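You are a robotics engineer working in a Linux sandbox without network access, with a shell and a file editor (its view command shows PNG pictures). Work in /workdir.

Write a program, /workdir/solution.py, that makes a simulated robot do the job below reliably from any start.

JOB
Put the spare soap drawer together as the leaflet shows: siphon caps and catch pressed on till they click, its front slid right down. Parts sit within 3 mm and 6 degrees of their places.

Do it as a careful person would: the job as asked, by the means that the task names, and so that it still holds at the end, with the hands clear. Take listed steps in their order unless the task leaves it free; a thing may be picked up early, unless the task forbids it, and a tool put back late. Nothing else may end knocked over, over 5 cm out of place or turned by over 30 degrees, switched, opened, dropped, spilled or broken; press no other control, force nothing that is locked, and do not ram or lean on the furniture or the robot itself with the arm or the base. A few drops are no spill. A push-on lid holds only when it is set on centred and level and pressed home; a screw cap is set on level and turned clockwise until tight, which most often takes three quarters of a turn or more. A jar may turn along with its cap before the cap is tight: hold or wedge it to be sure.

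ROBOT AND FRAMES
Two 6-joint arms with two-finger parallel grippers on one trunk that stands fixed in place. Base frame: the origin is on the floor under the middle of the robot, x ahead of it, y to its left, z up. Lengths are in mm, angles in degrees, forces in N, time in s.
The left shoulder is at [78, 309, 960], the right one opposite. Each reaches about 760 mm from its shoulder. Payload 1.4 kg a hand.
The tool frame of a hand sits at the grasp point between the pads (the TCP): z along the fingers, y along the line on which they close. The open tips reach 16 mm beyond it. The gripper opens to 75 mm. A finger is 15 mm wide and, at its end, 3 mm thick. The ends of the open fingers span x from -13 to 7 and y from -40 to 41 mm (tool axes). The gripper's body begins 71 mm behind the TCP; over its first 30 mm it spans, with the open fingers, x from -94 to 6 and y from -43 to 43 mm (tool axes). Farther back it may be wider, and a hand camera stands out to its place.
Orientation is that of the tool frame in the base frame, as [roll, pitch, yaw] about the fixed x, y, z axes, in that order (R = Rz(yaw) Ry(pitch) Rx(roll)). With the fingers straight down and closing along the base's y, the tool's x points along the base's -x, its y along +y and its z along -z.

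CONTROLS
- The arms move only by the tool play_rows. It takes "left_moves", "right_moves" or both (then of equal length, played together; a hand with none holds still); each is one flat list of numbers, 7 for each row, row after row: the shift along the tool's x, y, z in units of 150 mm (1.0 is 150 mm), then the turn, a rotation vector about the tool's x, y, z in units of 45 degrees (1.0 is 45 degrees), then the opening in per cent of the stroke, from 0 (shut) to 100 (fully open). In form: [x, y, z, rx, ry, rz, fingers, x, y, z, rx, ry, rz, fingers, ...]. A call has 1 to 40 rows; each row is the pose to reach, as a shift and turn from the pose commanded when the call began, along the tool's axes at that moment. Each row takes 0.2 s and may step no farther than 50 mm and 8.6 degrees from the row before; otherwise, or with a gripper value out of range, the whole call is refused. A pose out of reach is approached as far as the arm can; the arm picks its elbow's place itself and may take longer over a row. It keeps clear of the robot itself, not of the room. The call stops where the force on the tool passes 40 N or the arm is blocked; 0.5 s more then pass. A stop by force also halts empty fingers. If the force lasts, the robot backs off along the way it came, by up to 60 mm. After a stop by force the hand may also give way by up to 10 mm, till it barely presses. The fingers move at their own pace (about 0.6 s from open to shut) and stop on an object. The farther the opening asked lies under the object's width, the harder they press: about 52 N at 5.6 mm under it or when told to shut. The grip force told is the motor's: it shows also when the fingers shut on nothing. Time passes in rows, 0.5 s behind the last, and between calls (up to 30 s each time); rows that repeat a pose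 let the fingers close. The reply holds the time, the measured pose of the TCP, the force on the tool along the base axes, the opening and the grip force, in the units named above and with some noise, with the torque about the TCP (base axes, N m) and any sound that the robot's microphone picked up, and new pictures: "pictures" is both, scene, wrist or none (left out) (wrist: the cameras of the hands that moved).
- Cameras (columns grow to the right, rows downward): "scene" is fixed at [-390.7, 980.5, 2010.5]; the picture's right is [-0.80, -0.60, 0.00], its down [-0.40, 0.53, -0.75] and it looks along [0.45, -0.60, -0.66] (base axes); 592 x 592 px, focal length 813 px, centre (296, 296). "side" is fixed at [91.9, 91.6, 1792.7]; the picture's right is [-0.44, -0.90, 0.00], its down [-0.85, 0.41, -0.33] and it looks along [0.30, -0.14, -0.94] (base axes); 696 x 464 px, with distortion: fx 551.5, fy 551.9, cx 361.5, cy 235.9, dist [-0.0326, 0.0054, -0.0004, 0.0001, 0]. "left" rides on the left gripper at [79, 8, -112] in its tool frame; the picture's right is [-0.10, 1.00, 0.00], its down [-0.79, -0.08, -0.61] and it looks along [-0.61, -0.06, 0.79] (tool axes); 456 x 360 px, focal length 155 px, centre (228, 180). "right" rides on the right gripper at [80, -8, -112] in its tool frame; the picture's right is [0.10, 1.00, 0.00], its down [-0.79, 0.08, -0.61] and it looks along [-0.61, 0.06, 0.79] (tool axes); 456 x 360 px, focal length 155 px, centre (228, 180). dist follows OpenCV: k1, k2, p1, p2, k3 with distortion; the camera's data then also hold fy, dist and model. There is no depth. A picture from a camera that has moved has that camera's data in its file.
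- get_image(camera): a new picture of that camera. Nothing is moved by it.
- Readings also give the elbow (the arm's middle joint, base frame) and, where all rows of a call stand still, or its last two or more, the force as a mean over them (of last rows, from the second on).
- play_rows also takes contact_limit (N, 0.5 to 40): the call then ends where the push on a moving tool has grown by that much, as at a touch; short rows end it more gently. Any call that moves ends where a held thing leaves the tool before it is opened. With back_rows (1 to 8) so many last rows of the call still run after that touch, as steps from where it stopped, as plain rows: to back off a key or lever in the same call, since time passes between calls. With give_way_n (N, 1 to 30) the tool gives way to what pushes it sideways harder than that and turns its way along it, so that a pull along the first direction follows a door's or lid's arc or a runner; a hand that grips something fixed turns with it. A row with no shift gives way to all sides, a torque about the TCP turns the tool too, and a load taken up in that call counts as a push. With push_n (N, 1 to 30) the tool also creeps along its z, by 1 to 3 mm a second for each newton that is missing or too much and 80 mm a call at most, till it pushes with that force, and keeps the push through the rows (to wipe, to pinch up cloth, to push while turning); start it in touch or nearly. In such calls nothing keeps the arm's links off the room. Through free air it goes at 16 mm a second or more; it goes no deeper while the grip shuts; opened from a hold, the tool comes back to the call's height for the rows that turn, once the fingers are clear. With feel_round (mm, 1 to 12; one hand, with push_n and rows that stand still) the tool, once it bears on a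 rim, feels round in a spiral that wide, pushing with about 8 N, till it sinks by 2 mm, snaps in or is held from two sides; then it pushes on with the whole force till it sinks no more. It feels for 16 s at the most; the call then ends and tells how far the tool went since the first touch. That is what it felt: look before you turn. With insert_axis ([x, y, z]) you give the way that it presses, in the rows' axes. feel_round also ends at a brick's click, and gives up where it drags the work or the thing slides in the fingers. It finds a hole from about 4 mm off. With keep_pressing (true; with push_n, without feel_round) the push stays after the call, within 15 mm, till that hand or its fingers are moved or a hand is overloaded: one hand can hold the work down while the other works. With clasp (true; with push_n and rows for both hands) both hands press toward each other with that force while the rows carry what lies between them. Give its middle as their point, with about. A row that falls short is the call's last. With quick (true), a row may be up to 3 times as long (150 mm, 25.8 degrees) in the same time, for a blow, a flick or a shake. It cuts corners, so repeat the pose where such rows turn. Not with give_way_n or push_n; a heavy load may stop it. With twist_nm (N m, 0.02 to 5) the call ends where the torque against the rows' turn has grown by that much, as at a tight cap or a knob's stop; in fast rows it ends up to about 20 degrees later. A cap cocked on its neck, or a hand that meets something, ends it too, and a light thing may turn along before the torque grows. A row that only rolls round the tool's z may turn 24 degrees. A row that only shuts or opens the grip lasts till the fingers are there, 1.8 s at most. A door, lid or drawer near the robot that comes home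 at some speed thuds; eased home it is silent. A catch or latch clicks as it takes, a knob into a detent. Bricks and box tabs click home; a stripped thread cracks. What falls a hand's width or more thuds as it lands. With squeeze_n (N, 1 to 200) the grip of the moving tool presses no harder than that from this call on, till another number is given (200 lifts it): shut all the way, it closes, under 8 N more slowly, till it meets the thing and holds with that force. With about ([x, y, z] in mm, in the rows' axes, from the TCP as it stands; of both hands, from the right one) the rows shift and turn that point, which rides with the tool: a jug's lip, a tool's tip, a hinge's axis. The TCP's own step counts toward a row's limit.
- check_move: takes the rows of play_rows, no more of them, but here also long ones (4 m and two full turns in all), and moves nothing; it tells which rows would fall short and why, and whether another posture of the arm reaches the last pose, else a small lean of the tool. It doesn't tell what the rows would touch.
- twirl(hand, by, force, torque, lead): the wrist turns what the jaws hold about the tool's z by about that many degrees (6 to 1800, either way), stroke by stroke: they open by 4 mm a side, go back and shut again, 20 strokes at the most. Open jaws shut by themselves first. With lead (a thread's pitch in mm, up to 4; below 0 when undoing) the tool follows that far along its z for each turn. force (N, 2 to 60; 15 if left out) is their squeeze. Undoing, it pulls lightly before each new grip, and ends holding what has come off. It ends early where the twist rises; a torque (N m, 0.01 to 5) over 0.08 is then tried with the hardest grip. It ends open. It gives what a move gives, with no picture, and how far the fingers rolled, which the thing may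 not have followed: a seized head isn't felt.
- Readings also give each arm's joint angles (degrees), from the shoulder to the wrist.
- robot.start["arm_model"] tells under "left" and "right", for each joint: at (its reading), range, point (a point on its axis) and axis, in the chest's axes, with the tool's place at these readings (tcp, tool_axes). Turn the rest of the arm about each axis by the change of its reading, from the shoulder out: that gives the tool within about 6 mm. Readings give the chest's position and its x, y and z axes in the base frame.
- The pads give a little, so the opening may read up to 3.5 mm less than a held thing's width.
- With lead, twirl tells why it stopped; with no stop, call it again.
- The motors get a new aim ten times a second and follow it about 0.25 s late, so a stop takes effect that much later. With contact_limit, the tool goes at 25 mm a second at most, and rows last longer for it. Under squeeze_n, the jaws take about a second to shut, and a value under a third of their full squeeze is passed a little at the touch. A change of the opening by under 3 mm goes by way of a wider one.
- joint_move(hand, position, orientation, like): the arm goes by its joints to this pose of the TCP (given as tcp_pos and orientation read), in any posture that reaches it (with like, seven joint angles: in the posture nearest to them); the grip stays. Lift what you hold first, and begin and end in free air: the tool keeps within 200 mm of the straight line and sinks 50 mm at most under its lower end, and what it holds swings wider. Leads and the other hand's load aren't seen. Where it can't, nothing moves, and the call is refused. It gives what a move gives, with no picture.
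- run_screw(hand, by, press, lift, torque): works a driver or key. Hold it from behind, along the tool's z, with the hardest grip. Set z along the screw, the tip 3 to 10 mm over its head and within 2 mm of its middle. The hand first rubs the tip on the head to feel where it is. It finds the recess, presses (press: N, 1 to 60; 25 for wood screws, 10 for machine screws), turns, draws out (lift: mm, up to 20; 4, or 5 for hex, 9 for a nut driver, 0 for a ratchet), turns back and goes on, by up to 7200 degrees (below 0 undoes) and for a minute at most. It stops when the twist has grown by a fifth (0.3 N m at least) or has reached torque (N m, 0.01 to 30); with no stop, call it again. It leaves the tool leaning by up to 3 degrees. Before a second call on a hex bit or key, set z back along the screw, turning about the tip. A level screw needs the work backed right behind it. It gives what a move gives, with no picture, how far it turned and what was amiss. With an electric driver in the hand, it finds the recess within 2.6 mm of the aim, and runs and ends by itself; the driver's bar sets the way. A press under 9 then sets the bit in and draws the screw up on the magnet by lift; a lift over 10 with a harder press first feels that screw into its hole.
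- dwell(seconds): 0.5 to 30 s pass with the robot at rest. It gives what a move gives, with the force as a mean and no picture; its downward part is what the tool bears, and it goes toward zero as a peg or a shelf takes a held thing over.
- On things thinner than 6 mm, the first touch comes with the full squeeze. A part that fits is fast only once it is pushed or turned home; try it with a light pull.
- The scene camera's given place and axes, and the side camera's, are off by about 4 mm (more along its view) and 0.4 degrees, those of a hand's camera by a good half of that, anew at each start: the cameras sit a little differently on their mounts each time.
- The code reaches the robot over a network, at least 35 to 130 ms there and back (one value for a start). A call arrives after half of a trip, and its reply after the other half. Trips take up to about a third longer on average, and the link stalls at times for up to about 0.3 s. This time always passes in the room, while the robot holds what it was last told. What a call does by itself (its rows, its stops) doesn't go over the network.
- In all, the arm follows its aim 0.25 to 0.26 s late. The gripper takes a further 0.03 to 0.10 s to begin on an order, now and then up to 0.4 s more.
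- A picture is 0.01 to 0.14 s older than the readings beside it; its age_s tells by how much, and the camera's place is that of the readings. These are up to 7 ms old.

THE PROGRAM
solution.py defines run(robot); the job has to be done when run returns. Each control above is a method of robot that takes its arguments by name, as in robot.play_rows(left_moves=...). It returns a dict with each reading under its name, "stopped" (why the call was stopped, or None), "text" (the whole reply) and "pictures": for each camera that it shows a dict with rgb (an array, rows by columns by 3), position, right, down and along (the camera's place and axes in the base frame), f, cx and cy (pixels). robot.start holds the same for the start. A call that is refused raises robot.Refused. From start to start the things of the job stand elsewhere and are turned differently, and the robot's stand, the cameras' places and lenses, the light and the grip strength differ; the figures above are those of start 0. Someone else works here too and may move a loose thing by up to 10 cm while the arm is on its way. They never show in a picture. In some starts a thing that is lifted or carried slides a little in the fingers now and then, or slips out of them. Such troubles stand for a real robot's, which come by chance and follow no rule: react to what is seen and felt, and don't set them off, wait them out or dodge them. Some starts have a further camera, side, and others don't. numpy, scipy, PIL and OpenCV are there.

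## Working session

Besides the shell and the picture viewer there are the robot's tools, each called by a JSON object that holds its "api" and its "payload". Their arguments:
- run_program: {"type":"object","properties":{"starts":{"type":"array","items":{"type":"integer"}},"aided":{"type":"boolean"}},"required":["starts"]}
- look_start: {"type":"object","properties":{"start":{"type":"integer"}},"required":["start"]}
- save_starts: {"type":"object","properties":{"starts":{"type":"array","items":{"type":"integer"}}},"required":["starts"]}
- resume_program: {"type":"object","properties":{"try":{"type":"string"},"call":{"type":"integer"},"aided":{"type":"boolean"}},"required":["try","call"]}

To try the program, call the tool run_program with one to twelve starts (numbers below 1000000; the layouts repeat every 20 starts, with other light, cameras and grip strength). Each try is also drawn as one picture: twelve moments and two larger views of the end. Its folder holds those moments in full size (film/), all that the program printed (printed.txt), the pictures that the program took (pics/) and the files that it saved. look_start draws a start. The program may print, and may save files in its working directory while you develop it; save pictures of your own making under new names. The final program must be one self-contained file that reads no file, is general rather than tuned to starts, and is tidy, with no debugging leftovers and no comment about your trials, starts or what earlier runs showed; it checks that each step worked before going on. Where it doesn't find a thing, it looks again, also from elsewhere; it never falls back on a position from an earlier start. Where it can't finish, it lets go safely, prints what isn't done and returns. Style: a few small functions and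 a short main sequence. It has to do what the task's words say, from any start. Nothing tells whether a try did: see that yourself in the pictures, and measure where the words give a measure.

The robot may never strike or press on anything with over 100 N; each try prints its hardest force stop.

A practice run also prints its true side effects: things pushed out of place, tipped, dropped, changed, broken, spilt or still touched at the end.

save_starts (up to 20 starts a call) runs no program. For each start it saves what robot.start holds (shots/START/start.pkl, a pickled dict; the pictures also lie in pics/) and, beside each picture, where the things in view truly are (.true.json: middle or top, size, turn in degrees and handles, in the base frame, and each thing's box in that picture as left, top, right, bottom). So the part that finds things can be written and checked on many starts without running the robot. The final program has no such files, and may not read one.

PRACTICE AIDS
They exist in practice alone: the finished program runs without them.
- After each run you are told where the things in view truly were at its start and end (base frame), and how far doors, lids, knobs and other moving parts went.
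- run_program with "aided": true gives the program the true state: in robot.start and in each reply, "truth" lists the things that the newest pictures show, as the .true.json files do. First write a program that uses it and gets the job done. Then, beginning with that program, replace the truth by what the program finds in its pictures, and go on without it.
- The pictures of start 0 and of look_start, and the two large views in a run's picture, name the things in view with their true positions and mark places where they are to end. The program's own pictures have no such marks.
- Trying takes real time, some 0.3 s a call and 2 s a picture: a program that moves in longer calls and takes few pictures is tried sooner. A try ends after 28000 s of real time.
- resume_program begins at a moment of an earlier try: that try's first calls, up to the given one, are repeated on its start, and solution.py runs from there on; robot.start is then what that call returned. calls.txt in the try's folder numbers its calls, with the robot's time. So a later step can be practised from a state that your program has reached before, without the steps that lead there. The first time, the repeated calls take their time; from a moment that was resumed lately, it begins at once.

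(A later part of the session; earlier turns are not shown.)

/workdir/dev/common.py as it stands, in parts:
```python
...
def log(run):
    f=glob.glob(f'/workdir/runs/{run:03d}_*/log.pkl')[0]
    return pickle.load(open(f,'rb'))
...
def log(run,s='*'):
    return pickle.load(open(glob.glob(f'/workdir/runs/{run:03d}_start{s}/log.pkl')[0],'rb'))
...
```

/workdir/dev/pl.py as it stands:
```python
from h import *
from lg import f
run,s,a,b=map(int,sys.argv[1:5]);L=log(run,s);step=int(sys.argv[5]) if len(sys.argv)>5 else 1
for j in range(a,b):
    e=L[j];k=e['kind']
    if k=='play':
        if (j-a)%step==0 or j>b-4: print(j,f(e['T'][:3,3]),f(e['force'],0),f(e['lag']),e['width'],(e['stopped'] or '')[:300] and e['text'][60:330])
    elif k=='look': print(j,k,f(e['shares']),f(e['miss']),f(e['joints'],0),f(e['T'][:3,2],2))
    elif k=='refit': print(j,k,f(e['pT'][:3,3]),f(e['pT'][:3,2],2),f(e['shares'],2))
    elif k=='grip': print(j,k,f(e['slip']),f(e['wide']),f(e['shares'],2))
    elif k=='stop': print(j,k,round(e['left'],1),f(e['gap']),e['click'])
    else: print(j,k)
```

View /workdir/runs/019_start2000/film.png

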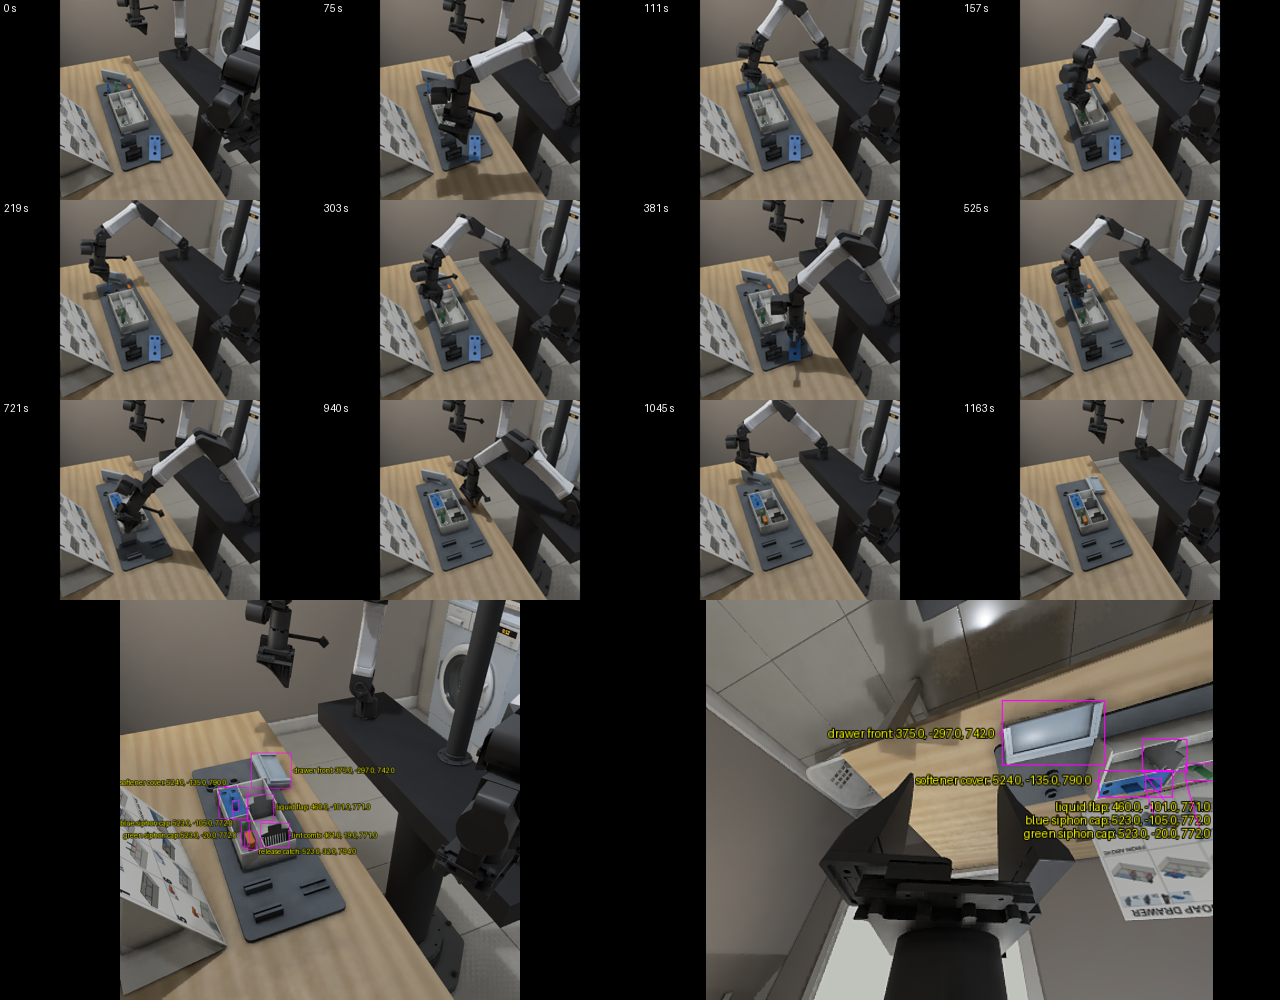

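```bash
cd /workdir/dev; python pl.py 19 2000 752 766; python pl.py 19 2013 686 697; python pl.py 15 1012 210 220; python pl.py 19 2004 472 490; python pl.py 19 2019 461 480; python pl.py 19 2012 541 553; python vw.py 19 3 150 4 2000:681,772 2010:524 2004:474 2019:463,475 2012:544 2014:209
```

```text
752 [343.0 -288.8 802.7] [-1 0 1] [-0.1 0.5 0.1 -0.1 0.2 -0.4] 28.1 
753 [343.0 -288.2 801.5] [-2 -0 0] [-0.1 0.3 0.0 0.0 0.2 -0.3] 28.1 
754 [342.5 -288.6 800.8] [-1 -0 0] [-0.1 0.1 -0.0 0.1 0.3 -0.4] 28.1 
755 [343.2 -289.5 802.4] [2 2 -1] [0.1 -0.6 -0.0 -0.1 0.4 -0.4] 28.1 
756 [343.7 -288.6 803.1] [2 -0 -0] [-0.1 -0.4 -0.1 -0.1 0.1 -0.3] 28.1 
757 settle
758 [343.6 -289.0 803.1] [2 0 0] [0.0 -0.4 -0.1 -0.1 0.2 -0.3] 15.2 
759 shut
760 [340.8 -289.3 829.1] [0 -1 0] [0.0 0.0 0.0 0.0 0.0 0.0] 0.1 .0] stopped in row 7 (right hand): the held thing left the tool; the commanded pose is now the measured one
761 trouble
762 [340.8 -289.8 829.2] [0 0 -0] [0.1 0.0 0.0 -0.0 0.0 0.0] 0.1 
763 [340.8 -289.7 829.1] [0 -0 0] [0.1 0.0 -0.0 0.0 -0.0 -0.0] 13.0 
764 [338.0 -290.6 869.1] [0 0 -1] [0.1 -0.6 -0.7 0.5 0.0 0.1] 13.0 
765 [259.4 -430.3 956.1] [1 -0 -1] [0.3 -0.6 -0.3 0.3 0.4 0.8] 13.0 
686 [430.6 -360.7 813.9] [1 -0 -1] [-0.2 -0.8 0.4 -0.4 -0.2 -0.2] 28.0 
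687 settle
688 [430.4 -360.5 813.9] [1 1 -1] [-0.3 -0.8 0.3 -0.4 -0.2 -0.2] 15.2 
689 shut
690 [426.5 -359.0 835.2] [1 -1 -2] [-0.2 -1.0 -0.7 0.5 -0.2 -0.1] 15.2 
691 [424.5 -358.3 908.7] [0 -0 -2] [-0.1 -1.0 -0.1 -0.1 0.0 -0.0] 15.7 
692 [431.2 -330.8 910.0] [3 -0 1] [0.0 0.0 0.0 0.0 0.0 0.0] 0.1 0.0] stopped in row 3 (right hand): the held thing left the tool; the commanded pose is now the measured one
693 trouble
694 [431.0 -331.2 909.9] [2 0 -0] [0.0 0.0 -0.1 0.1 -0.1 -0.1] 0.1 
695 [430.6 -331.4 909.9] [-0 0 -1] [0.1 -0.1 0.1 -0.2 -0.0 -0.1] 12.9 
696 [429.1 -331.7 949.2] [0 -0 -2] [0.0 -0.5 -0.7 0.4 -0.1 0.0] 12.9 
210 [335.5 309.3 746.7] [-0 -1 1] [-0.0 0.4 -0.0 0.0 -0.2 0.1] 16.4 
211 [334.5 310.3 745.8] [-1 -1 1] [0.1 0.3 -0.1 -0.1 -0.2 0.0] 16.4 
212 [336.1 310.3 746.5] [1 -1 -2] [0.1 -0.7 -0.0 -0.2 -0.2 0.1] 16.4 
213 [336.1 310.0 746.5] [0 -0 -0] [0.1 -0.7 -0.0 -0.1 -0.2 0.1] 5.1 
214 shut
215 [332.4 309.2 771.7] [-0 1 -1] [0.0 -0.7 -0.5 0.6 0.0 -0.0] 5.1 
216 [329.2 309.0 849.9] [0 -1 -2] [0.0 -0.2 -0.7 0.4 -0.0 0.0] 5.8 
217 [359.1 295.0 860.0] [2 0 -1] [0.0 0.0 0.0 0.0 0.0 0.0] 0.2 0] stopped in row 4 (left hand): the held thing left the tool; the commanded pose is now the measured one
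218 trouble
219 [358.4 295.1 859.9] [2 -0 1] [0.0 0.0 -0.1 -0.1 -0.1 -0.1] 0.2 
472 [304.4 -278.4 788.8] [2 0 1] [0.4 0.2 0.0 0.3 0.5 0.2] 30.6 
473 look [0.9 0.9] [2.6 -1.5 0.8 1.2 -0.7 0.2] [-0 16 134 26 91 39] [0.06 -0.03 -1.00]
474 refit [305.1 -280.4 730.0] [0.00 -0.00 1.00] [0.84]
475 [303.9 -278.7 772.1] [0 -1 2] [0.3 0.6 -0.1 0.1 0.4 0.1] 30.6 
476 [301.9 -278.3 770.2] [-1 -1 1] [0.4 0.6 -0.4 0.3 0.7 0.2] 30.6 
477 settle
478 [300.1 -277.8 764.4] [-0 0 1] [0.2 0.5 -0.2 -0.4 0.4 -0.1] 30.6 
479 [302.2 -278.0 758.2] [1 0 0] [0.1 0.3 -0.1 -0.3 0.4 -0.1] 30.6 
480 [305.5 -277.9 756.3] [-1 -0 1] [-0.1 0.6 -0.2 0.2 0.3 -0.1] 30.6 
481 [301.5 -278.2 753.9] [-0 -1 1] [-0.2 0.4 -0.3 0.2 0.2 -0.2] 30.6 
482 look [1.0 1.0] [0.0 0.0 0.0 0.0 0.0 0.0] [0 23 136 18 93 39] [0.05 -0.04 -1.00]
483 refit [304.7 -280.3 730.0] [0.00 -0.00 1.00] [0.82]
484 settle
485 [301.4 -278.8 753.3] [-1 1 4] [-0.2 1.0 -0.3 -0.5 -0.0 -0.8] 30.6 
486 [301.0 -282.0 752.0] [-5 1 9] [0.0 1.4 -0.1 -1.4 -1.0 -0.8] 30.7 
487 settle
488 trouble
489 [301.0 -282.8 752.3] [0 1 2] [-0.1 0.1 -0.0 -0.0 -0.4 -0.0] 30.6 
461 [359.7 -263.6 792.2] [0 -1 2] [0.0 0.5 0.4 -0.3 0.3 0.1] 30.5 
462 look [0.9 0.9] [2.2 0.6 2.3 0.4 -0.4 -0.1] [-1 21 126 29 93 74] [0.03 -0.06 -1.00]
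463 refit [357.2 -267.9 730.5] [0.00 -0.00 1.00] [0.94]
464 [358.8 -264.3 773.1] [1 -0 -0] [0.0 0.3 0.4 -0.4 0.2 -0.2] 30.5 
465 [354.4 -264.4 770.3] [-3 1 1] [0.1 0.2 0.3 -0.6 0.4 -0.1] 30.5 
466 [355.9 -263.9 770.0] [1 -0 1] [0.0 0.1 0.2 -0.3 0.6 -0.1] 30.5 
467 settle
468 [355.8 -265.2 764.1] [-1 1 0] [0.0 0.3 0.4 -0.7 0.4 -0.0] 30.5 
469 [356.7 -264.6 758.9] [-1 -0 1] [-0.1 0.2 0.7 -1.0 0.3 -0.0] 30.5 
470 [356.9 -264.7 757.1] [-1 -1 1] [-0.1 0.4 0.8 -1.1 0.3 -0.0] 30.5 
471 [356.6 -265.0 756.6] [0 0 3] [-0.1 0.7 0.8 -1.3 0.3 -0.0] 30.5 
472 [356.7 -264.9 756.2] [1 -0 7] [-0.1 0.9 0.9 -1.5 0.3 -0.1] 30.3 
473 look [1.0 1.0] [0.0 0.0 0.0 0.0 0.0 0.0] [-1 28 128 22 94 73] [0.02 -0.06 -1.00]
474 refit [356.3 -268.6 730.9] [0.00 -0.00 1.00] [0.92]
475 [356.7 -265.1 756.0] [0 -1 9] [-0.2 1.2 1.1 -1.8 0.3 -0.0] 30.3 
476 settle
477 [356.7 -265.3 755.8] [1 -0 13] [-0.2 1.7 1.3 -2.5 0.3 0.1] 30.5 
478 settle
479 trouble
541 [382.9 -326.2 842.3] [-3 -0 1] [0.3 0.3 0.1 -0.3 0.5 0.3] 27.7 
542 [382.5 -326.0 842.6] [-1 -0 -0] [0.4 0.1 -0.3 0.3 0.5 0.3] 27.7 
543 look [0.9 0.5] [2.0 0.0 1.1 0.3 -0.7 0.1] [-4 19 112 39 89 1] [0.20 -0.01 -0.98]
544 refit [385.7 -325.0 723.8] [0.01 0.02 1.00] [0.61]
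545 [384.9 -319.7 828.9] [0 -1 1] [0.2 0.5 0.3 -0.3 0.3 0.3] 27.7 
546 [384.3 -318.7 826.3] [-0 -0 0] [0.1 0.5 0.2 -0.1 0.2 0.3] 27.7 
547 [383.1 -318.6 823.9] [-1 -0 0] [0.1 0.2 0.3 -0.0 0.2 0.1] 27.7 
548 settle
549 [381.8 -318.6 819.7] [0 0 3] [0.1 0.6 0.4 -0.7 0.2 -0.2] 27.7 
550 [381.8 -318.8 819.4] [-1 0 4] [0.1 1.2 0.9 -2.0 0.2 -0.2] 27.7 
551 trouble
552 [381.8 -319.2 819.8] [0 0 2] [0.1 0.1 -0.1 0.1 0.1 0.0] 27.7 Traceback (most recent call last):
  File "/workdir/dev/vw.py", line 24, in <module>
    for i in ii.split(','): ims.append(crop(L,int(i.rstrip('r')),k,size,i.endswith('r')))
                                       ~~~~^^^^^^^^^^^^^^^^^^^^^^^^^^^^^^^^^^^^^^^^^^^^^
  File "/workdir/dev/vw.py", line 15, in crop
    v=mkview(L,i);e=L[i];b=v.named.get(e.get('part') or v.a['held'])
  File "/workdir/dev/vw.py", line 7, in mkview
    a=L[j];sc=[];v=View(dict(rgb=e['rgb'],f=e['f'],cx=e['centre'][0],cy=e['centre'][1]),e['cam'],sc);v.named={}
                                 ~^^^^^^^
KeyError: 'rgb'
```

```bash
cd /workdir/dev; python vw.py 19 3 150 4 2000:681,771 2010:524 2004:483 2019:463,474 2012:544 2014:209
```

```text
Traceback (most recent call last):
  File "/workdir/dev/vw.py", line 24, in <module>
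    for i in ii.split(','): ims.append(crop(L,int(i.rstrip('r')),k,size,i.endswith('r')))
                                       ~~~~^^^^^^^^^^^^^^^^^^^^^^^^^^^^^^^^^^^^^^^^^^^^^
  File "/workdir/dev/vw.py", line 15, in crop
    v=mkview(L,i);e=L[i];b=v.named.get(e.get('part') or v.a['held'])
  File "/workdir/dev/vw.py", line 7, in mkview
    a=L[j];sc=[];v=View(dict(rgb=e['rgb'],f=e['f'],cx=e['centre'][0],cy=e['centre'][1]),e['cam'],sc);v.named={}
                                 ~^^^^^^^
KeyError: 'rgb'
```

View /workdir/v/a.png

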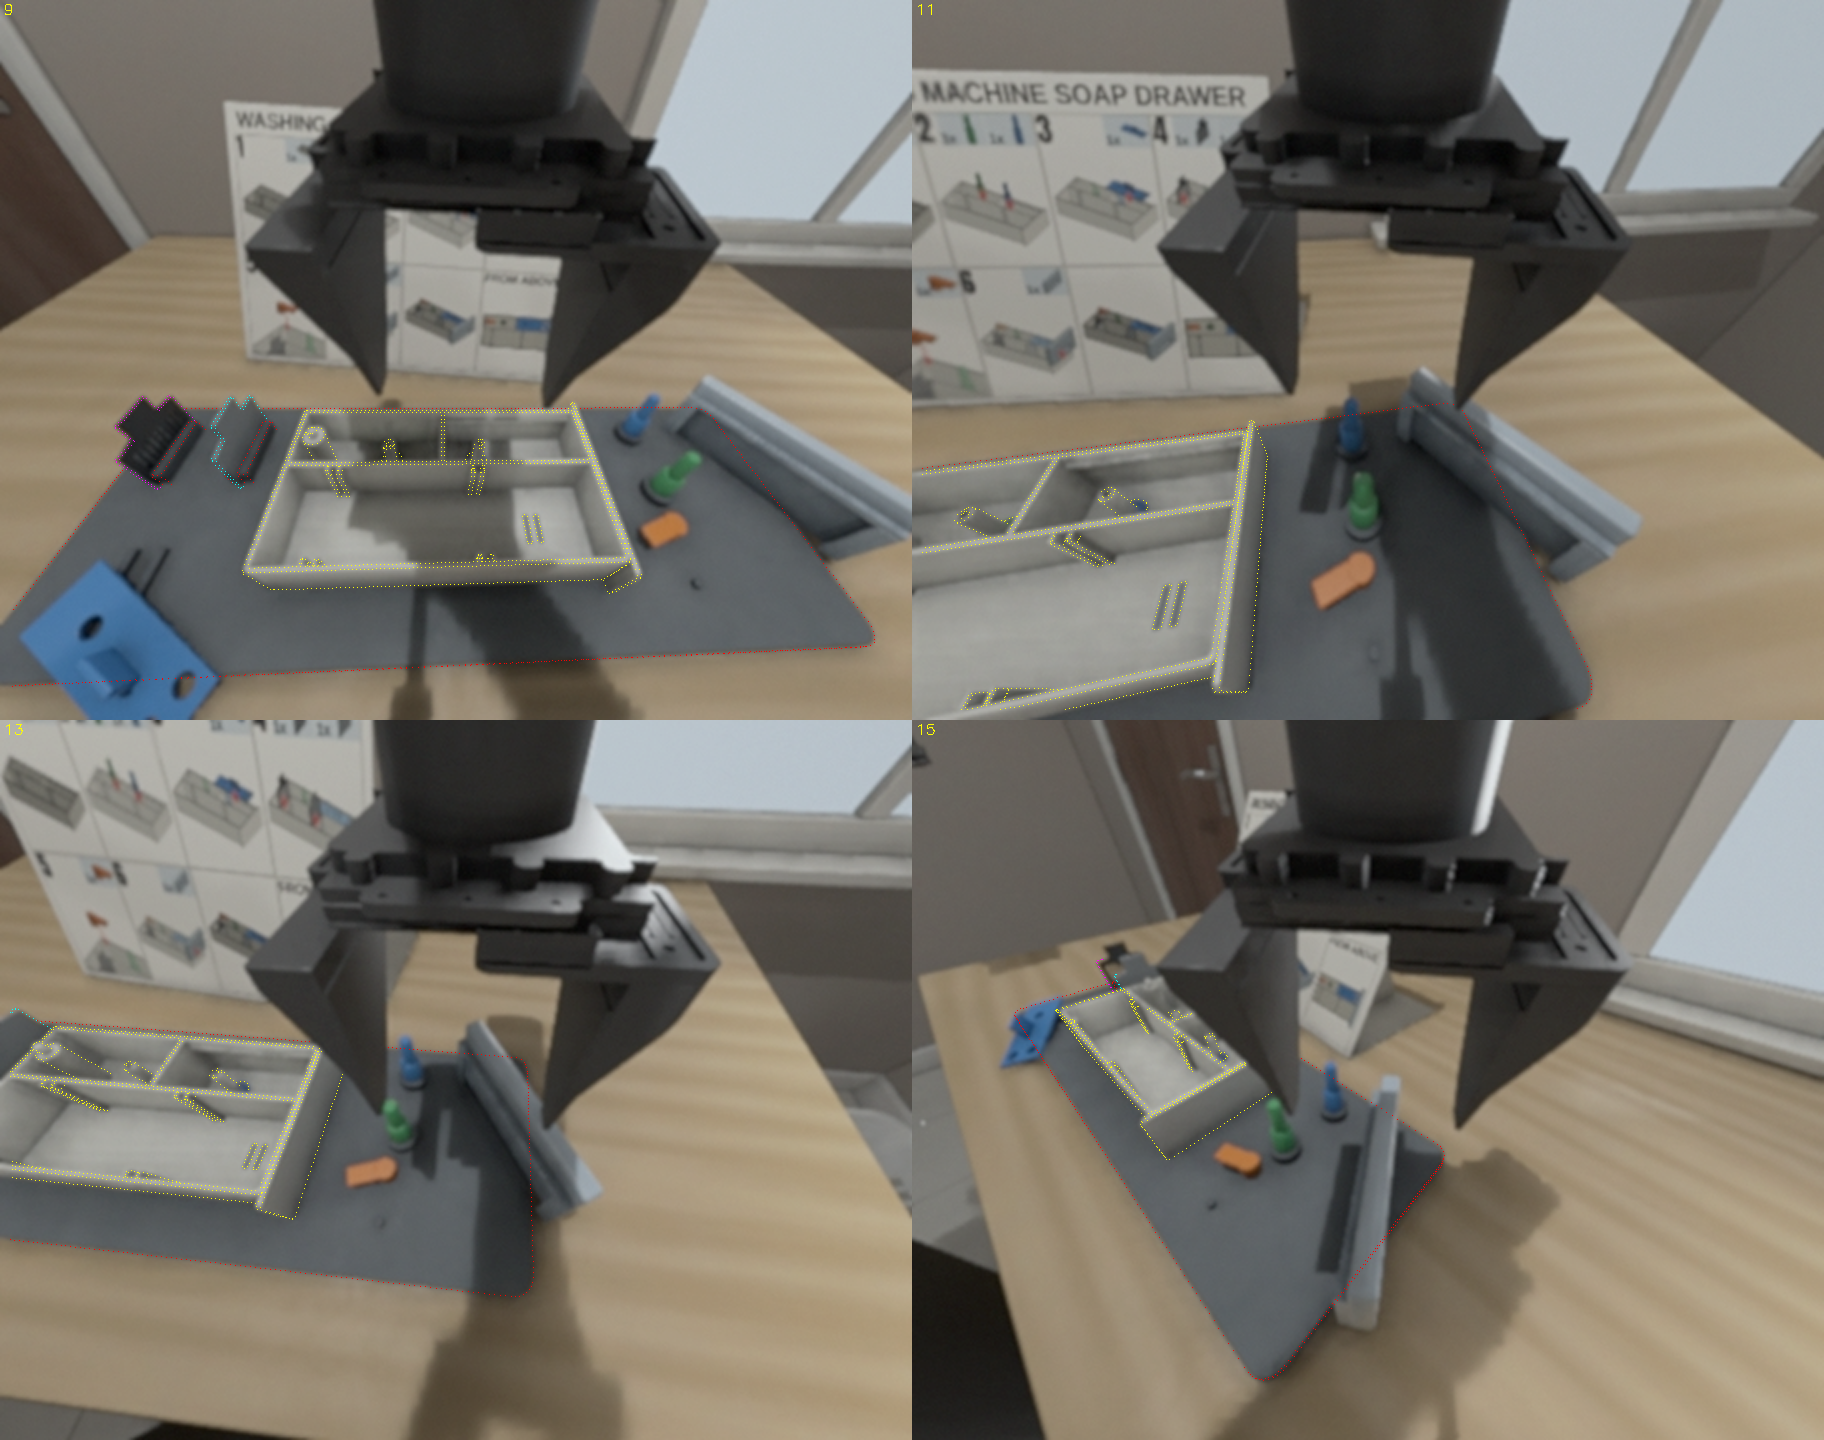

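```bash
cd /workdir/dev; python vw.py 19 3 150 4 2000:681,773 2010:524 2004:483 2019:463,474 2012:544 2014:209
```

```text
(no output)
```

View /workdir/v/a.png

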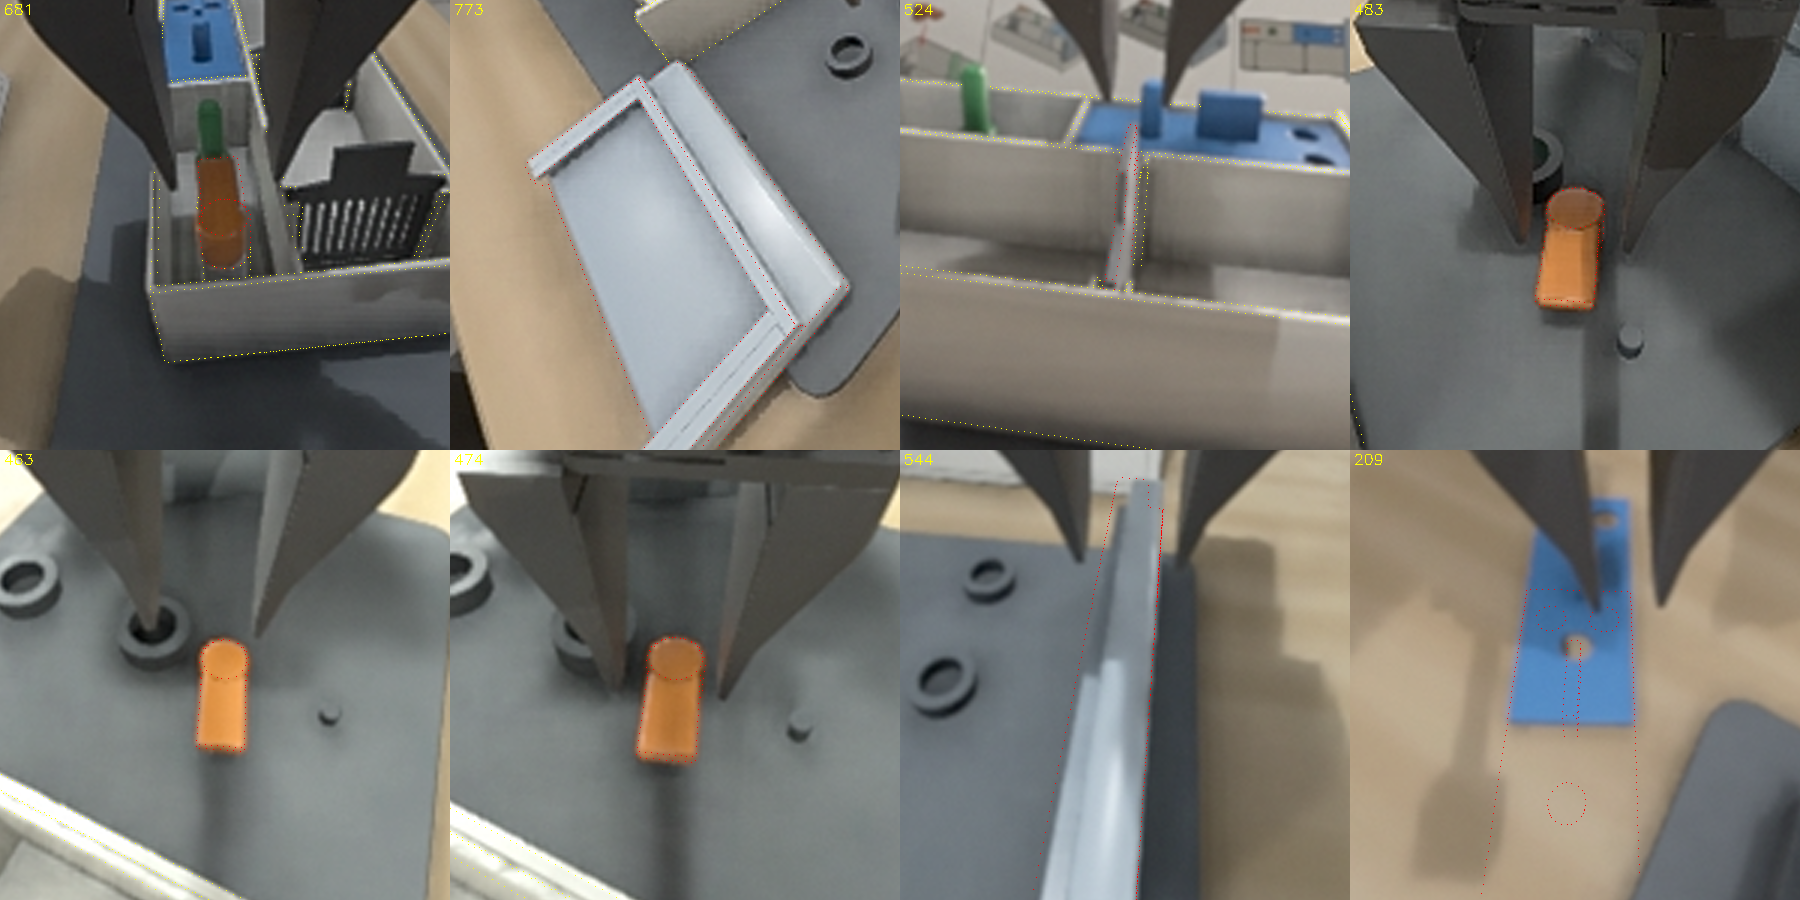

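```bash
cd /workdir/dev; python - <<'E'
from h import *
from lg import f
import collections
N=collections.Counter()
for d in sorted(glob.glob('/workdir/runs/01[2-79]_*')):
    run,s=int(d.split('/')[-1][:3]),d.split('start')[-1]
    try: L=log(run,s)
    except Exception: continue
    for i,e in enumerate(L):
        if e['kind']=='shut':
            W=[]
            for x in L[i+1:]:
                if x['kind']=='play':
                    if not x['held']: break
                    W.append((x['width'],x['t']-e['t']));n=x['held']
            if not W: continue
            N[n]+=1;W=np.array(W)[:12];m=abs(W[:,0]-e['width'])>.25
            if m.any() and not (m[-1] and np.ptp(W[m,0])<.25 and W[-1,0]>1): print(run,s,i,n,e['width'],' '.join(f'{w}@{t:.0f}' for w,t in W[:8]))
print(N)
E
```

```text
14 43 217 cover 4.8 4.8@2 4.8@4 4.8@7 0.0@9 0.0@10
15 1012 214 cover 5.1 5.1@2 5.8@4 0.2@5 0.2@6
15 1014 485 catch 16.8 17.7@2 16.9@4 16.9@8 16.9@8 16.9@10 16.9@12 16.9@13 16.9@14
16 1004 596 catch 17.1 17.8@2 16.7@4 16.7@9 16.7@10 16.7@12 16.7@13 16.7@14 16.7@16
19 2000 759 front 15.2 0.1@2 0.1@4
19 2013 689 front 15.2 15.2@2 15.7@4 0.1@5 0.1@6
Counter({'cover': 65, 'green cap': 50, 'front': 49, 'blue cap': 48, 'catch': 47, 'flap': 43, 'comb': 40})
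```

```bash
cd /workdir && ls && wc -l src/*.py && cat dev/mk.sh && cat src/a_geometry.py src/b_models.py
```

```text
__pycache__
dev
pics
runs
shots
solution.py
src
src_015
src_017
src_old
start0
v
  128 src/a_geometry.py
  135 src/b_models.py
  174 src/c_vision.py
  197 src/c_zfind.py
   35 src/d_chain.py
  191 src/e_arm.py
  111 src/f_plan.py
  265 src/g_steps.py
 1236 total
#!/bin/bash
# development build; with "final" the tidy one
cd /workdir
if [ "$1" = final ]; then cat src/[a-g]_*.py | grep -v '#DEV' > solution.py
else cat src/[a-g]_*.py dev/pre.py "$@" > solution.py; fi
python -m py_compile solution.py
"""Puts the spare soap drawer together.

The hand cameras match solid models of the work to their pictures. That tells where the parts are,
how a part sits in the fingers, and how far each arm truly is from where its motors read it.
Lengths are in mm, angles in degrees, poses are 4 x 4 matrices in the base frame.
"""
import functools
import itertools
from collections import namedtuple
from contextlib import suppress

import cv2
import numpy as np
from scipy.linalg import block_diag
from scipy.ndimage import gaussian_filter1d
from scipy.spatial import ConvexHull
from scipy.spatial.distance import cdist
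from scipy.spatial.transform import Rotation

inv, norm = np.linalg.inv, np.linalg.norm
rng = np.random.default_rng(0)


# ---------------------------------------------------------------- geometry

def pose(position=(0, 0, 0), turn=(0, 0, 0)):
    """Pose from a position and a rotation vector, or a stack of poses from stacks of them."""
    position, turn = np.broadcast_arrays(position, turn)
    T = np.zeros(turn.shape[:-1] + (4, 4))
    T[..., :3, :3] = Rotation.from_rotvec(np.array(turn, float), degrees=True).as_matrix()
    T[..., :3, 3], T[..., 3, 3] = position, 1
    return T


def turn_of(T):
    return Rotation.from_matrix(T[..., :3, :3]).as_rotvec(degrees=True)


def apply(T, points):
    return np.asarray(points, float) @ T[:3, :3].T + T[:3, 3]


def raised(T, height):
    return pose((0, 0, height)) @ T


def upright(T):
    """T with z straight up and its y still pointing the same way on the level."""
    return pose(T[:3, 3], (0, 0, np.degrees(np.arctan2(-T[0, 1], T[1, 1]))))


def nudged(T, step):
    """T shifted by step[:3] and turned about its own origin by step[3:], in outer axes."""
    return pose(T[:3, 3] + step[:3], step[3:]) @ pose(-T[:3, 3]) @ T


def change(T0, T1):
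    """The step that nudges T0 into T1."""
    return np.concatenate([(T1 - T0)[..., :3, 3], turn_of(T1 @ inv(T0))], -1)


def nudge_of(T, point):
    """Matrix that turns a small move of T in its own axes into a nudge of a point that rides with it."""
    M = block_diag(T[:3, :3], T[:3, :3])
    M[:3, 3:] = np.radians(np.cross(T[:3, :3].T, point - T[:3, 3]).T)
    return M


def doubt(*spreads):
    """Covariance from standard deviations."""
    return np.diag(np.square(spreads, dtype=float))


class Solid:
    """Convex piece of a model. The sides of a rounded one count as one face."""

    def __init__(self, corners, colour, rounded=False, lit=0):
        self.corners = np.array(corners, float)
        hull = ConvexHull(self.corners)
        self.planes, face = np.unique(hull.equations.round(4) + 0.0, axis=0, return_inverse=True)
        self.faces = np.array([hash((rounded and abs(p[2]) < 0.9) or tuple(p)) ^ hash(colour) for p in self.planes])
        self.faces[rounded & (abs(self.planes[:, 2]) < 0.9)] ^= hash(tuple(self.corners.flat))
        self.colours = np.array(colour) + lit * (self.planes[:, 2:3] > 0.3)
        self.edges = np.array([[*np.delete(hull.simplices[i], k), face[i], face[j]]
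                               for i, others in enumerate(hull.neighbors)
                               for k, j in enumerate(others) if face[i] < face[j]])


def box(xs, ys, zs, colour, lit=0):
    return Solid(list(itertools.product(xs, ys, zs)), colour, lit=lit)


def rod(x, y, radius, zs, colour, bevel=0):
    rings = (radius, zs[0]), (radius, zs[1] - bevel), (radius - bevel, zs[1])
    return Solid([(x + r * np.cos(a), y + r * np.sin(a), z) for a in np.arange(16) * np.pi / 8 for r, z in rings],
                 colour, True)


def slab(half_x, half_y, radius, zs, colour):
    """Flat piece with round corners."""
    return Solid([(i * (half_x - radius * (1 - np.cos(a))), j * (half_y - radius * (1 - np.sin(a))), z)
                  for i in (-1, 1) for j in (-1, 1) for a in np.linspace(0, np.pi / 2, 5) for z in zs], colour, True)


class Body:
    """Solids that move as one, with their pose T (None while it is unknown)."""

    def __init__(self, solids, T=None):
        self.solids, self.T = solids, T
        self.corners = np.concatenate([solid.corners for solid in solids])
        self.planes = np.concatenate([solid.planes for solid in solids])
        self.first_planes = np.cumsum([0] + [len(solid.planes) for solid in solids[:-1]])

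    def clearance(self, points):
        """How far each point is from the body at least; below 0 inside."""
        planes = self.planes @ inv(self.T)
        return np.maximum.reduceat(planes[:, :3] @ points.T + planes[:, 3:], self.first_planes).min(0)

    def apart(self, T0, T1):
        """How far two poses of the body differ at its worst corner. A turn that looks the same counts as none."""
        return cdist(apply(T0, self.corners), apply(T1, self.corners)).min(0).max()


def wire(solids, spacing):
    """Points along the edges of solids."""
    ends = np.concatenate([solid.corners[solid.edges[:, :2]] for solid in solids])
    points = np.concatenate([np.linspace(a, b, int(norm(b - a) / spacing) + 2) for a, b in ends])
    return np.unique(points.round(1), axis=0)

# ---------------------------------------------------------------- models

WOOD, WHITE, SLATE, BLACK = (180, 160, 126), (165, 165, 157), (85, 90, 92), (40, 40, 40)
GREEN, BLUE, ORANGE, SILVER = (60, 115, 73), (52, 95, 138), (220, 150, 104), (135, 143, 147)
GREYS = [SLATE, SILVER, BLACK]
PALETTE = [WOOD, GREEN, BLUE, ORANGE] + GREYS


def board_solids():
    """The work board with its holders. Its origin is the middle of its top."""
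    holders = [box((20.4, 79.6), (y + s * 1.85, y + s * 10), (-1, 18), SLATE) for y in (200, 275) for s in (-1, 1)]
    return [slab(110, 320, 15, (-7.4, 0), SLATE)] + holders


def level_at(x, y):
    """The height of the board or the bench at a place, all in the board's frame."""
    return np.where((abs(x) < 110) & (abs(y) < 320), 0, -10)


def drawer_solids():
    """The bare drawer, its front toward -y."""
    wide, long, high = (-64.7, 64.7), (-120, 139.7), (2.7, 55.9)
    walls = [((-64.7, -62.25), long), ((62.25, 64.7), long), ((8.7, 11.35), long), (wide, (-120, -117.5)),
             (wide, (137.2, 139.7)), ((10, 64.7), (8.6, 11.25)), ((-74, 74), (-123.1, -120.3))]
    solids = [box(xs, ys, high, WHITE, 30) for xs, ys in walls] + [box(wide, long, (2.7, 5.3), WHITE)]
    solids += [rod(36.8, 123.9, 9.15, (4, 55.6), WHITE), rod(36.8, 123.9, 3.55, (55, 64.5), WHITE)]
    for y, colour in ((60, GREEN), (-25, BLUE)):
        solids += [rod(36.7, y, 5, (4, 41.2), WHITE), rod(36.7, y, 2.45, (40, 41.25), BLACK),
                   rod(36.7, y, 11.1, (4, 7.9), colour)]
    for y, s, xs in itertools.product((-20, 100), (-1, 1), ((-63, -57), (3.5, 10))):
        funnel = [(x, y + s * a, z) for x in xs for a, z in ((2.25, 47.6), (5.5, 47.6), (3.9, 54.4), (5.2, 54.4))]
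        solids += [box(xs, (y + s * 2.25, y + s * 5.5), (4, 47.6), WHITE), Solid(funnel, WHITE, lit=30)]
    return solids + [box((-38, -15), (y - 2.4, y + 2.4), (4, 5.4), SLATE) for y in (-74.8, -65.2)]


def finger_solids(width, mirror):
    """The fingers at an opening, in the tool frame."""
    solids = []
    for s in (-1, 1):
        knee_back, base_back = (11.05, 22) if s == mirror else (9.95, 22.4)
        tip = [(-5.4, 0.16, 16), (5.7, 0.16, 16), (5.7, 2.7, 16), (-5.4, 2.7, 16)]
        knee = [(-21.2, 0.1, -3.3), (0.55, 0.1, -3.3), (0.55, knee_back, -3.3), (-21.2, 2.1, -3.3)]
        base = [(-70, 5.1, -52), (8, 2.75, -52), (8, base_back, -52), (-70, 7.1, -52)]
        solids += [Solid([(x, s * (width / 2 + y), z) for x, y, z in end + knee], BLACK) for end in (tip, base)]
    for solid in solids:
        solid.faces[:] = 1
    return solids


def palm_solids(width):
    """The gripper's body and the fingers' carriages, generously."""
    carriages = [box((-94, 10), (s * (width / 2 + 2), s * 72), (-71, -48), BLACK) for s in (-1, 1)]
    return [box((-94, 10), (-72, 72), (-200, -66), BLACK)] + carriages


PLINTH = [box((-200, 166), (-433, 433), (805, 866), BLACK)]   # the robot's own, in the base frame


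@functools.cache
def hand_points(width):
    """Points on the hand and its camera in the tool frame, and the room that each one needs."""
    fingers = wire(finger_solids(width, 1), 4)
    camera = Solid([(x, y, z) for x, z in ((8, -115), (8, -150), (76, -143), (110, -117), (96, -99)) for y in (-26, 26)], BLACK)
    body = wire([box((-94, 8), (-50, 50), (-180, -71), BLACK), camera,
                 box((-75, 8), (-width / 2 - 23, width / 2 + 23), (-71, -52), BLACK)], 10)
    points = np.r_[fingers, body]
    return points, np.interp(-points[:, 2], (-16, 60), (1.8, 6))


def cap_solids(colour):
    return [rod(0, 0, 9.65, (0.5, 37), colour), rod(0, 0, 7.9, (36, 37.05), BLACK), rod(0, 0, 5.9, (36, 69.2), colour, 2)]


def catch_solids():
    return [rod(0, 0, 9.15, (0, 18), ORANGE, 0.9), box((0, 31.5), (-7.9, 7.9), (13.3, 16.7), ORANGE)]


def plate_solids(colour):
    return [box((-34.4, 34.4), (-1.5, 1.5), (0, 53.7), colour), box((-15.9, 15.9), (-1.5, 1.5), (50, 74.3), colour)]


def cover_solids():
    holes = [rod(x, y, 6.7, (4, 4.85), SLATE) for x, y in ((-29.3, 0), (46, 12), (46, -12))]
    return [box((-61.8, 61.8), (-24.55, 24.55), (3, 4.8), BLUE), box((-7.3, 21.6), (-2.45, 2.45), (4, 27.8), BLUE)] + holes


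def front_solids():
    panel = Solid([(x, y, z) for a, b in ((0, 3), (0.9, 0.9), (3, 0)) for x in (a - 3.7, 12 - a)
                   for y in (a - 81.4, 81.4 - a) for z in (b, 78.8 - b)], SLATE, lit=75)
    panel.faces[:] = abs(panel.planes[:, 1]) > 0.9
    panel.faces += 7
    rails = [box((-11.4, -3), (s * 67.8, s * 80.6), (0, 60.4), SLATE) for s in (-1, 1)]
    return [panel, *rails, box((-11.4, -3), (-80.6, 80.6), (55.6, 60.4), SLATE),
            box((10, 12.05), (-45, 45), (15.5, 36.9), SLATE)]


Grasp = namedtuple("Grasp", "T width cost")
LOOSE, STANDING, FIXED = doubt(4, 4, 3, 3, 3, 3), doubt(3, 3, 0.3, 0.3, 0.3, 4), doubt(1, 0.3, 0.3, 0.3, 0.3, 0.3)


class Part(Body):
    """A loose part, its origin in the middle of its foot.

    seat: its place in the drawer's frame; stroke: from how far above that it slides in;
    grips: (point, direction in which the fingers close, width, cost); twins: in how many turns it looks the same;
    push: the force that sends it home; leeway: how far over its seat it has passed all that it could catch on,
    or None if a click tells that; holder: its slot in the board's frame."""

    def __init__(self, name, solids, colour, seat, stroke, grips, twins=1, push=10, leeway=None, holder=None):
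        super().__init__(solids)
        self.name, self.colour, self.seat, self.stroke = name, colour, seat, stroke
        self.push, self.leeway, self.clicks, self.holder = push, leeway, leeway is None, holder
        self.doubt, self.seated, self.failed = FIXED, False, []
        self.twins = pose(turn=np.outer(np.arange(twins) * 360 / twins, (0, 0, 1)))
        self.grasps = [Grasp(pose(point, (0, 0, yaw - 90 + flip)) @ pose(turn=(0, pitch, 0)) @ pose((4.2 - 0.3 * z, 0, -z)),
                             width, cost + z / 5)
                       for point, yaw, width, cost in grips for flip in (0, 180)[:1 + (twins % 2)]
                       for pitch in range(0, 360, 8) for z in (4, 8, 12)]


def make_parts():
    """The parts in the order of the leaflet."""
    stem, tab, forward = [((0, 0, 58), 90, 11.5, 0)], [((0, 0, 67), 90, 3, 0)], (0, 0, -90)
    return [
        Part("green cap", cap_solids(GREEN), GREEN, pose((36.7, 60, 7)), 35, stem, 24, push=22),
        Part("blue cap", cap_solids(BLUE), BLUE, pose((36.7, -25, 7)), 35, stem, 24, push=22),
        Part("cover", cover_solids(), BLUE, pose((36.75, -54.35, 46), forward), 30,
             [((7.1, 0, 20), 90, 4.9, 0), ((7.1, 0, 20), 0, 29.3, 1)], leeway=2),
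        Part("comb", plate_solids(BLACK), BLACK, pose((-26.8, 100, 4.2)), 51, tab, 2, leeway=14, holder=pose((50, 275, 0))),
        Part("flap", plate_solids(SLATE), SLATE, pose((-26.8, -20, 4.2)), 51, tab, 2, leeway=14, holder=pose((50, 200, 0))),
        Part("catch", catch_solids(), ORANGE, pose((36.8, 123.9, 55.6), forward), 9,
             [((0, 0, 14.5), 90, 18.2, 0), ((11.2, 0, 14.5), 0, 40.6, 7)], push=15),
        Part("front", front_solids(), SILVER, pose((0, -128.3, 0.9), forward), 55.5,
             [((4.15, 0, 73), 0, 15.8, 0)], push=13, leeway=5)]
```

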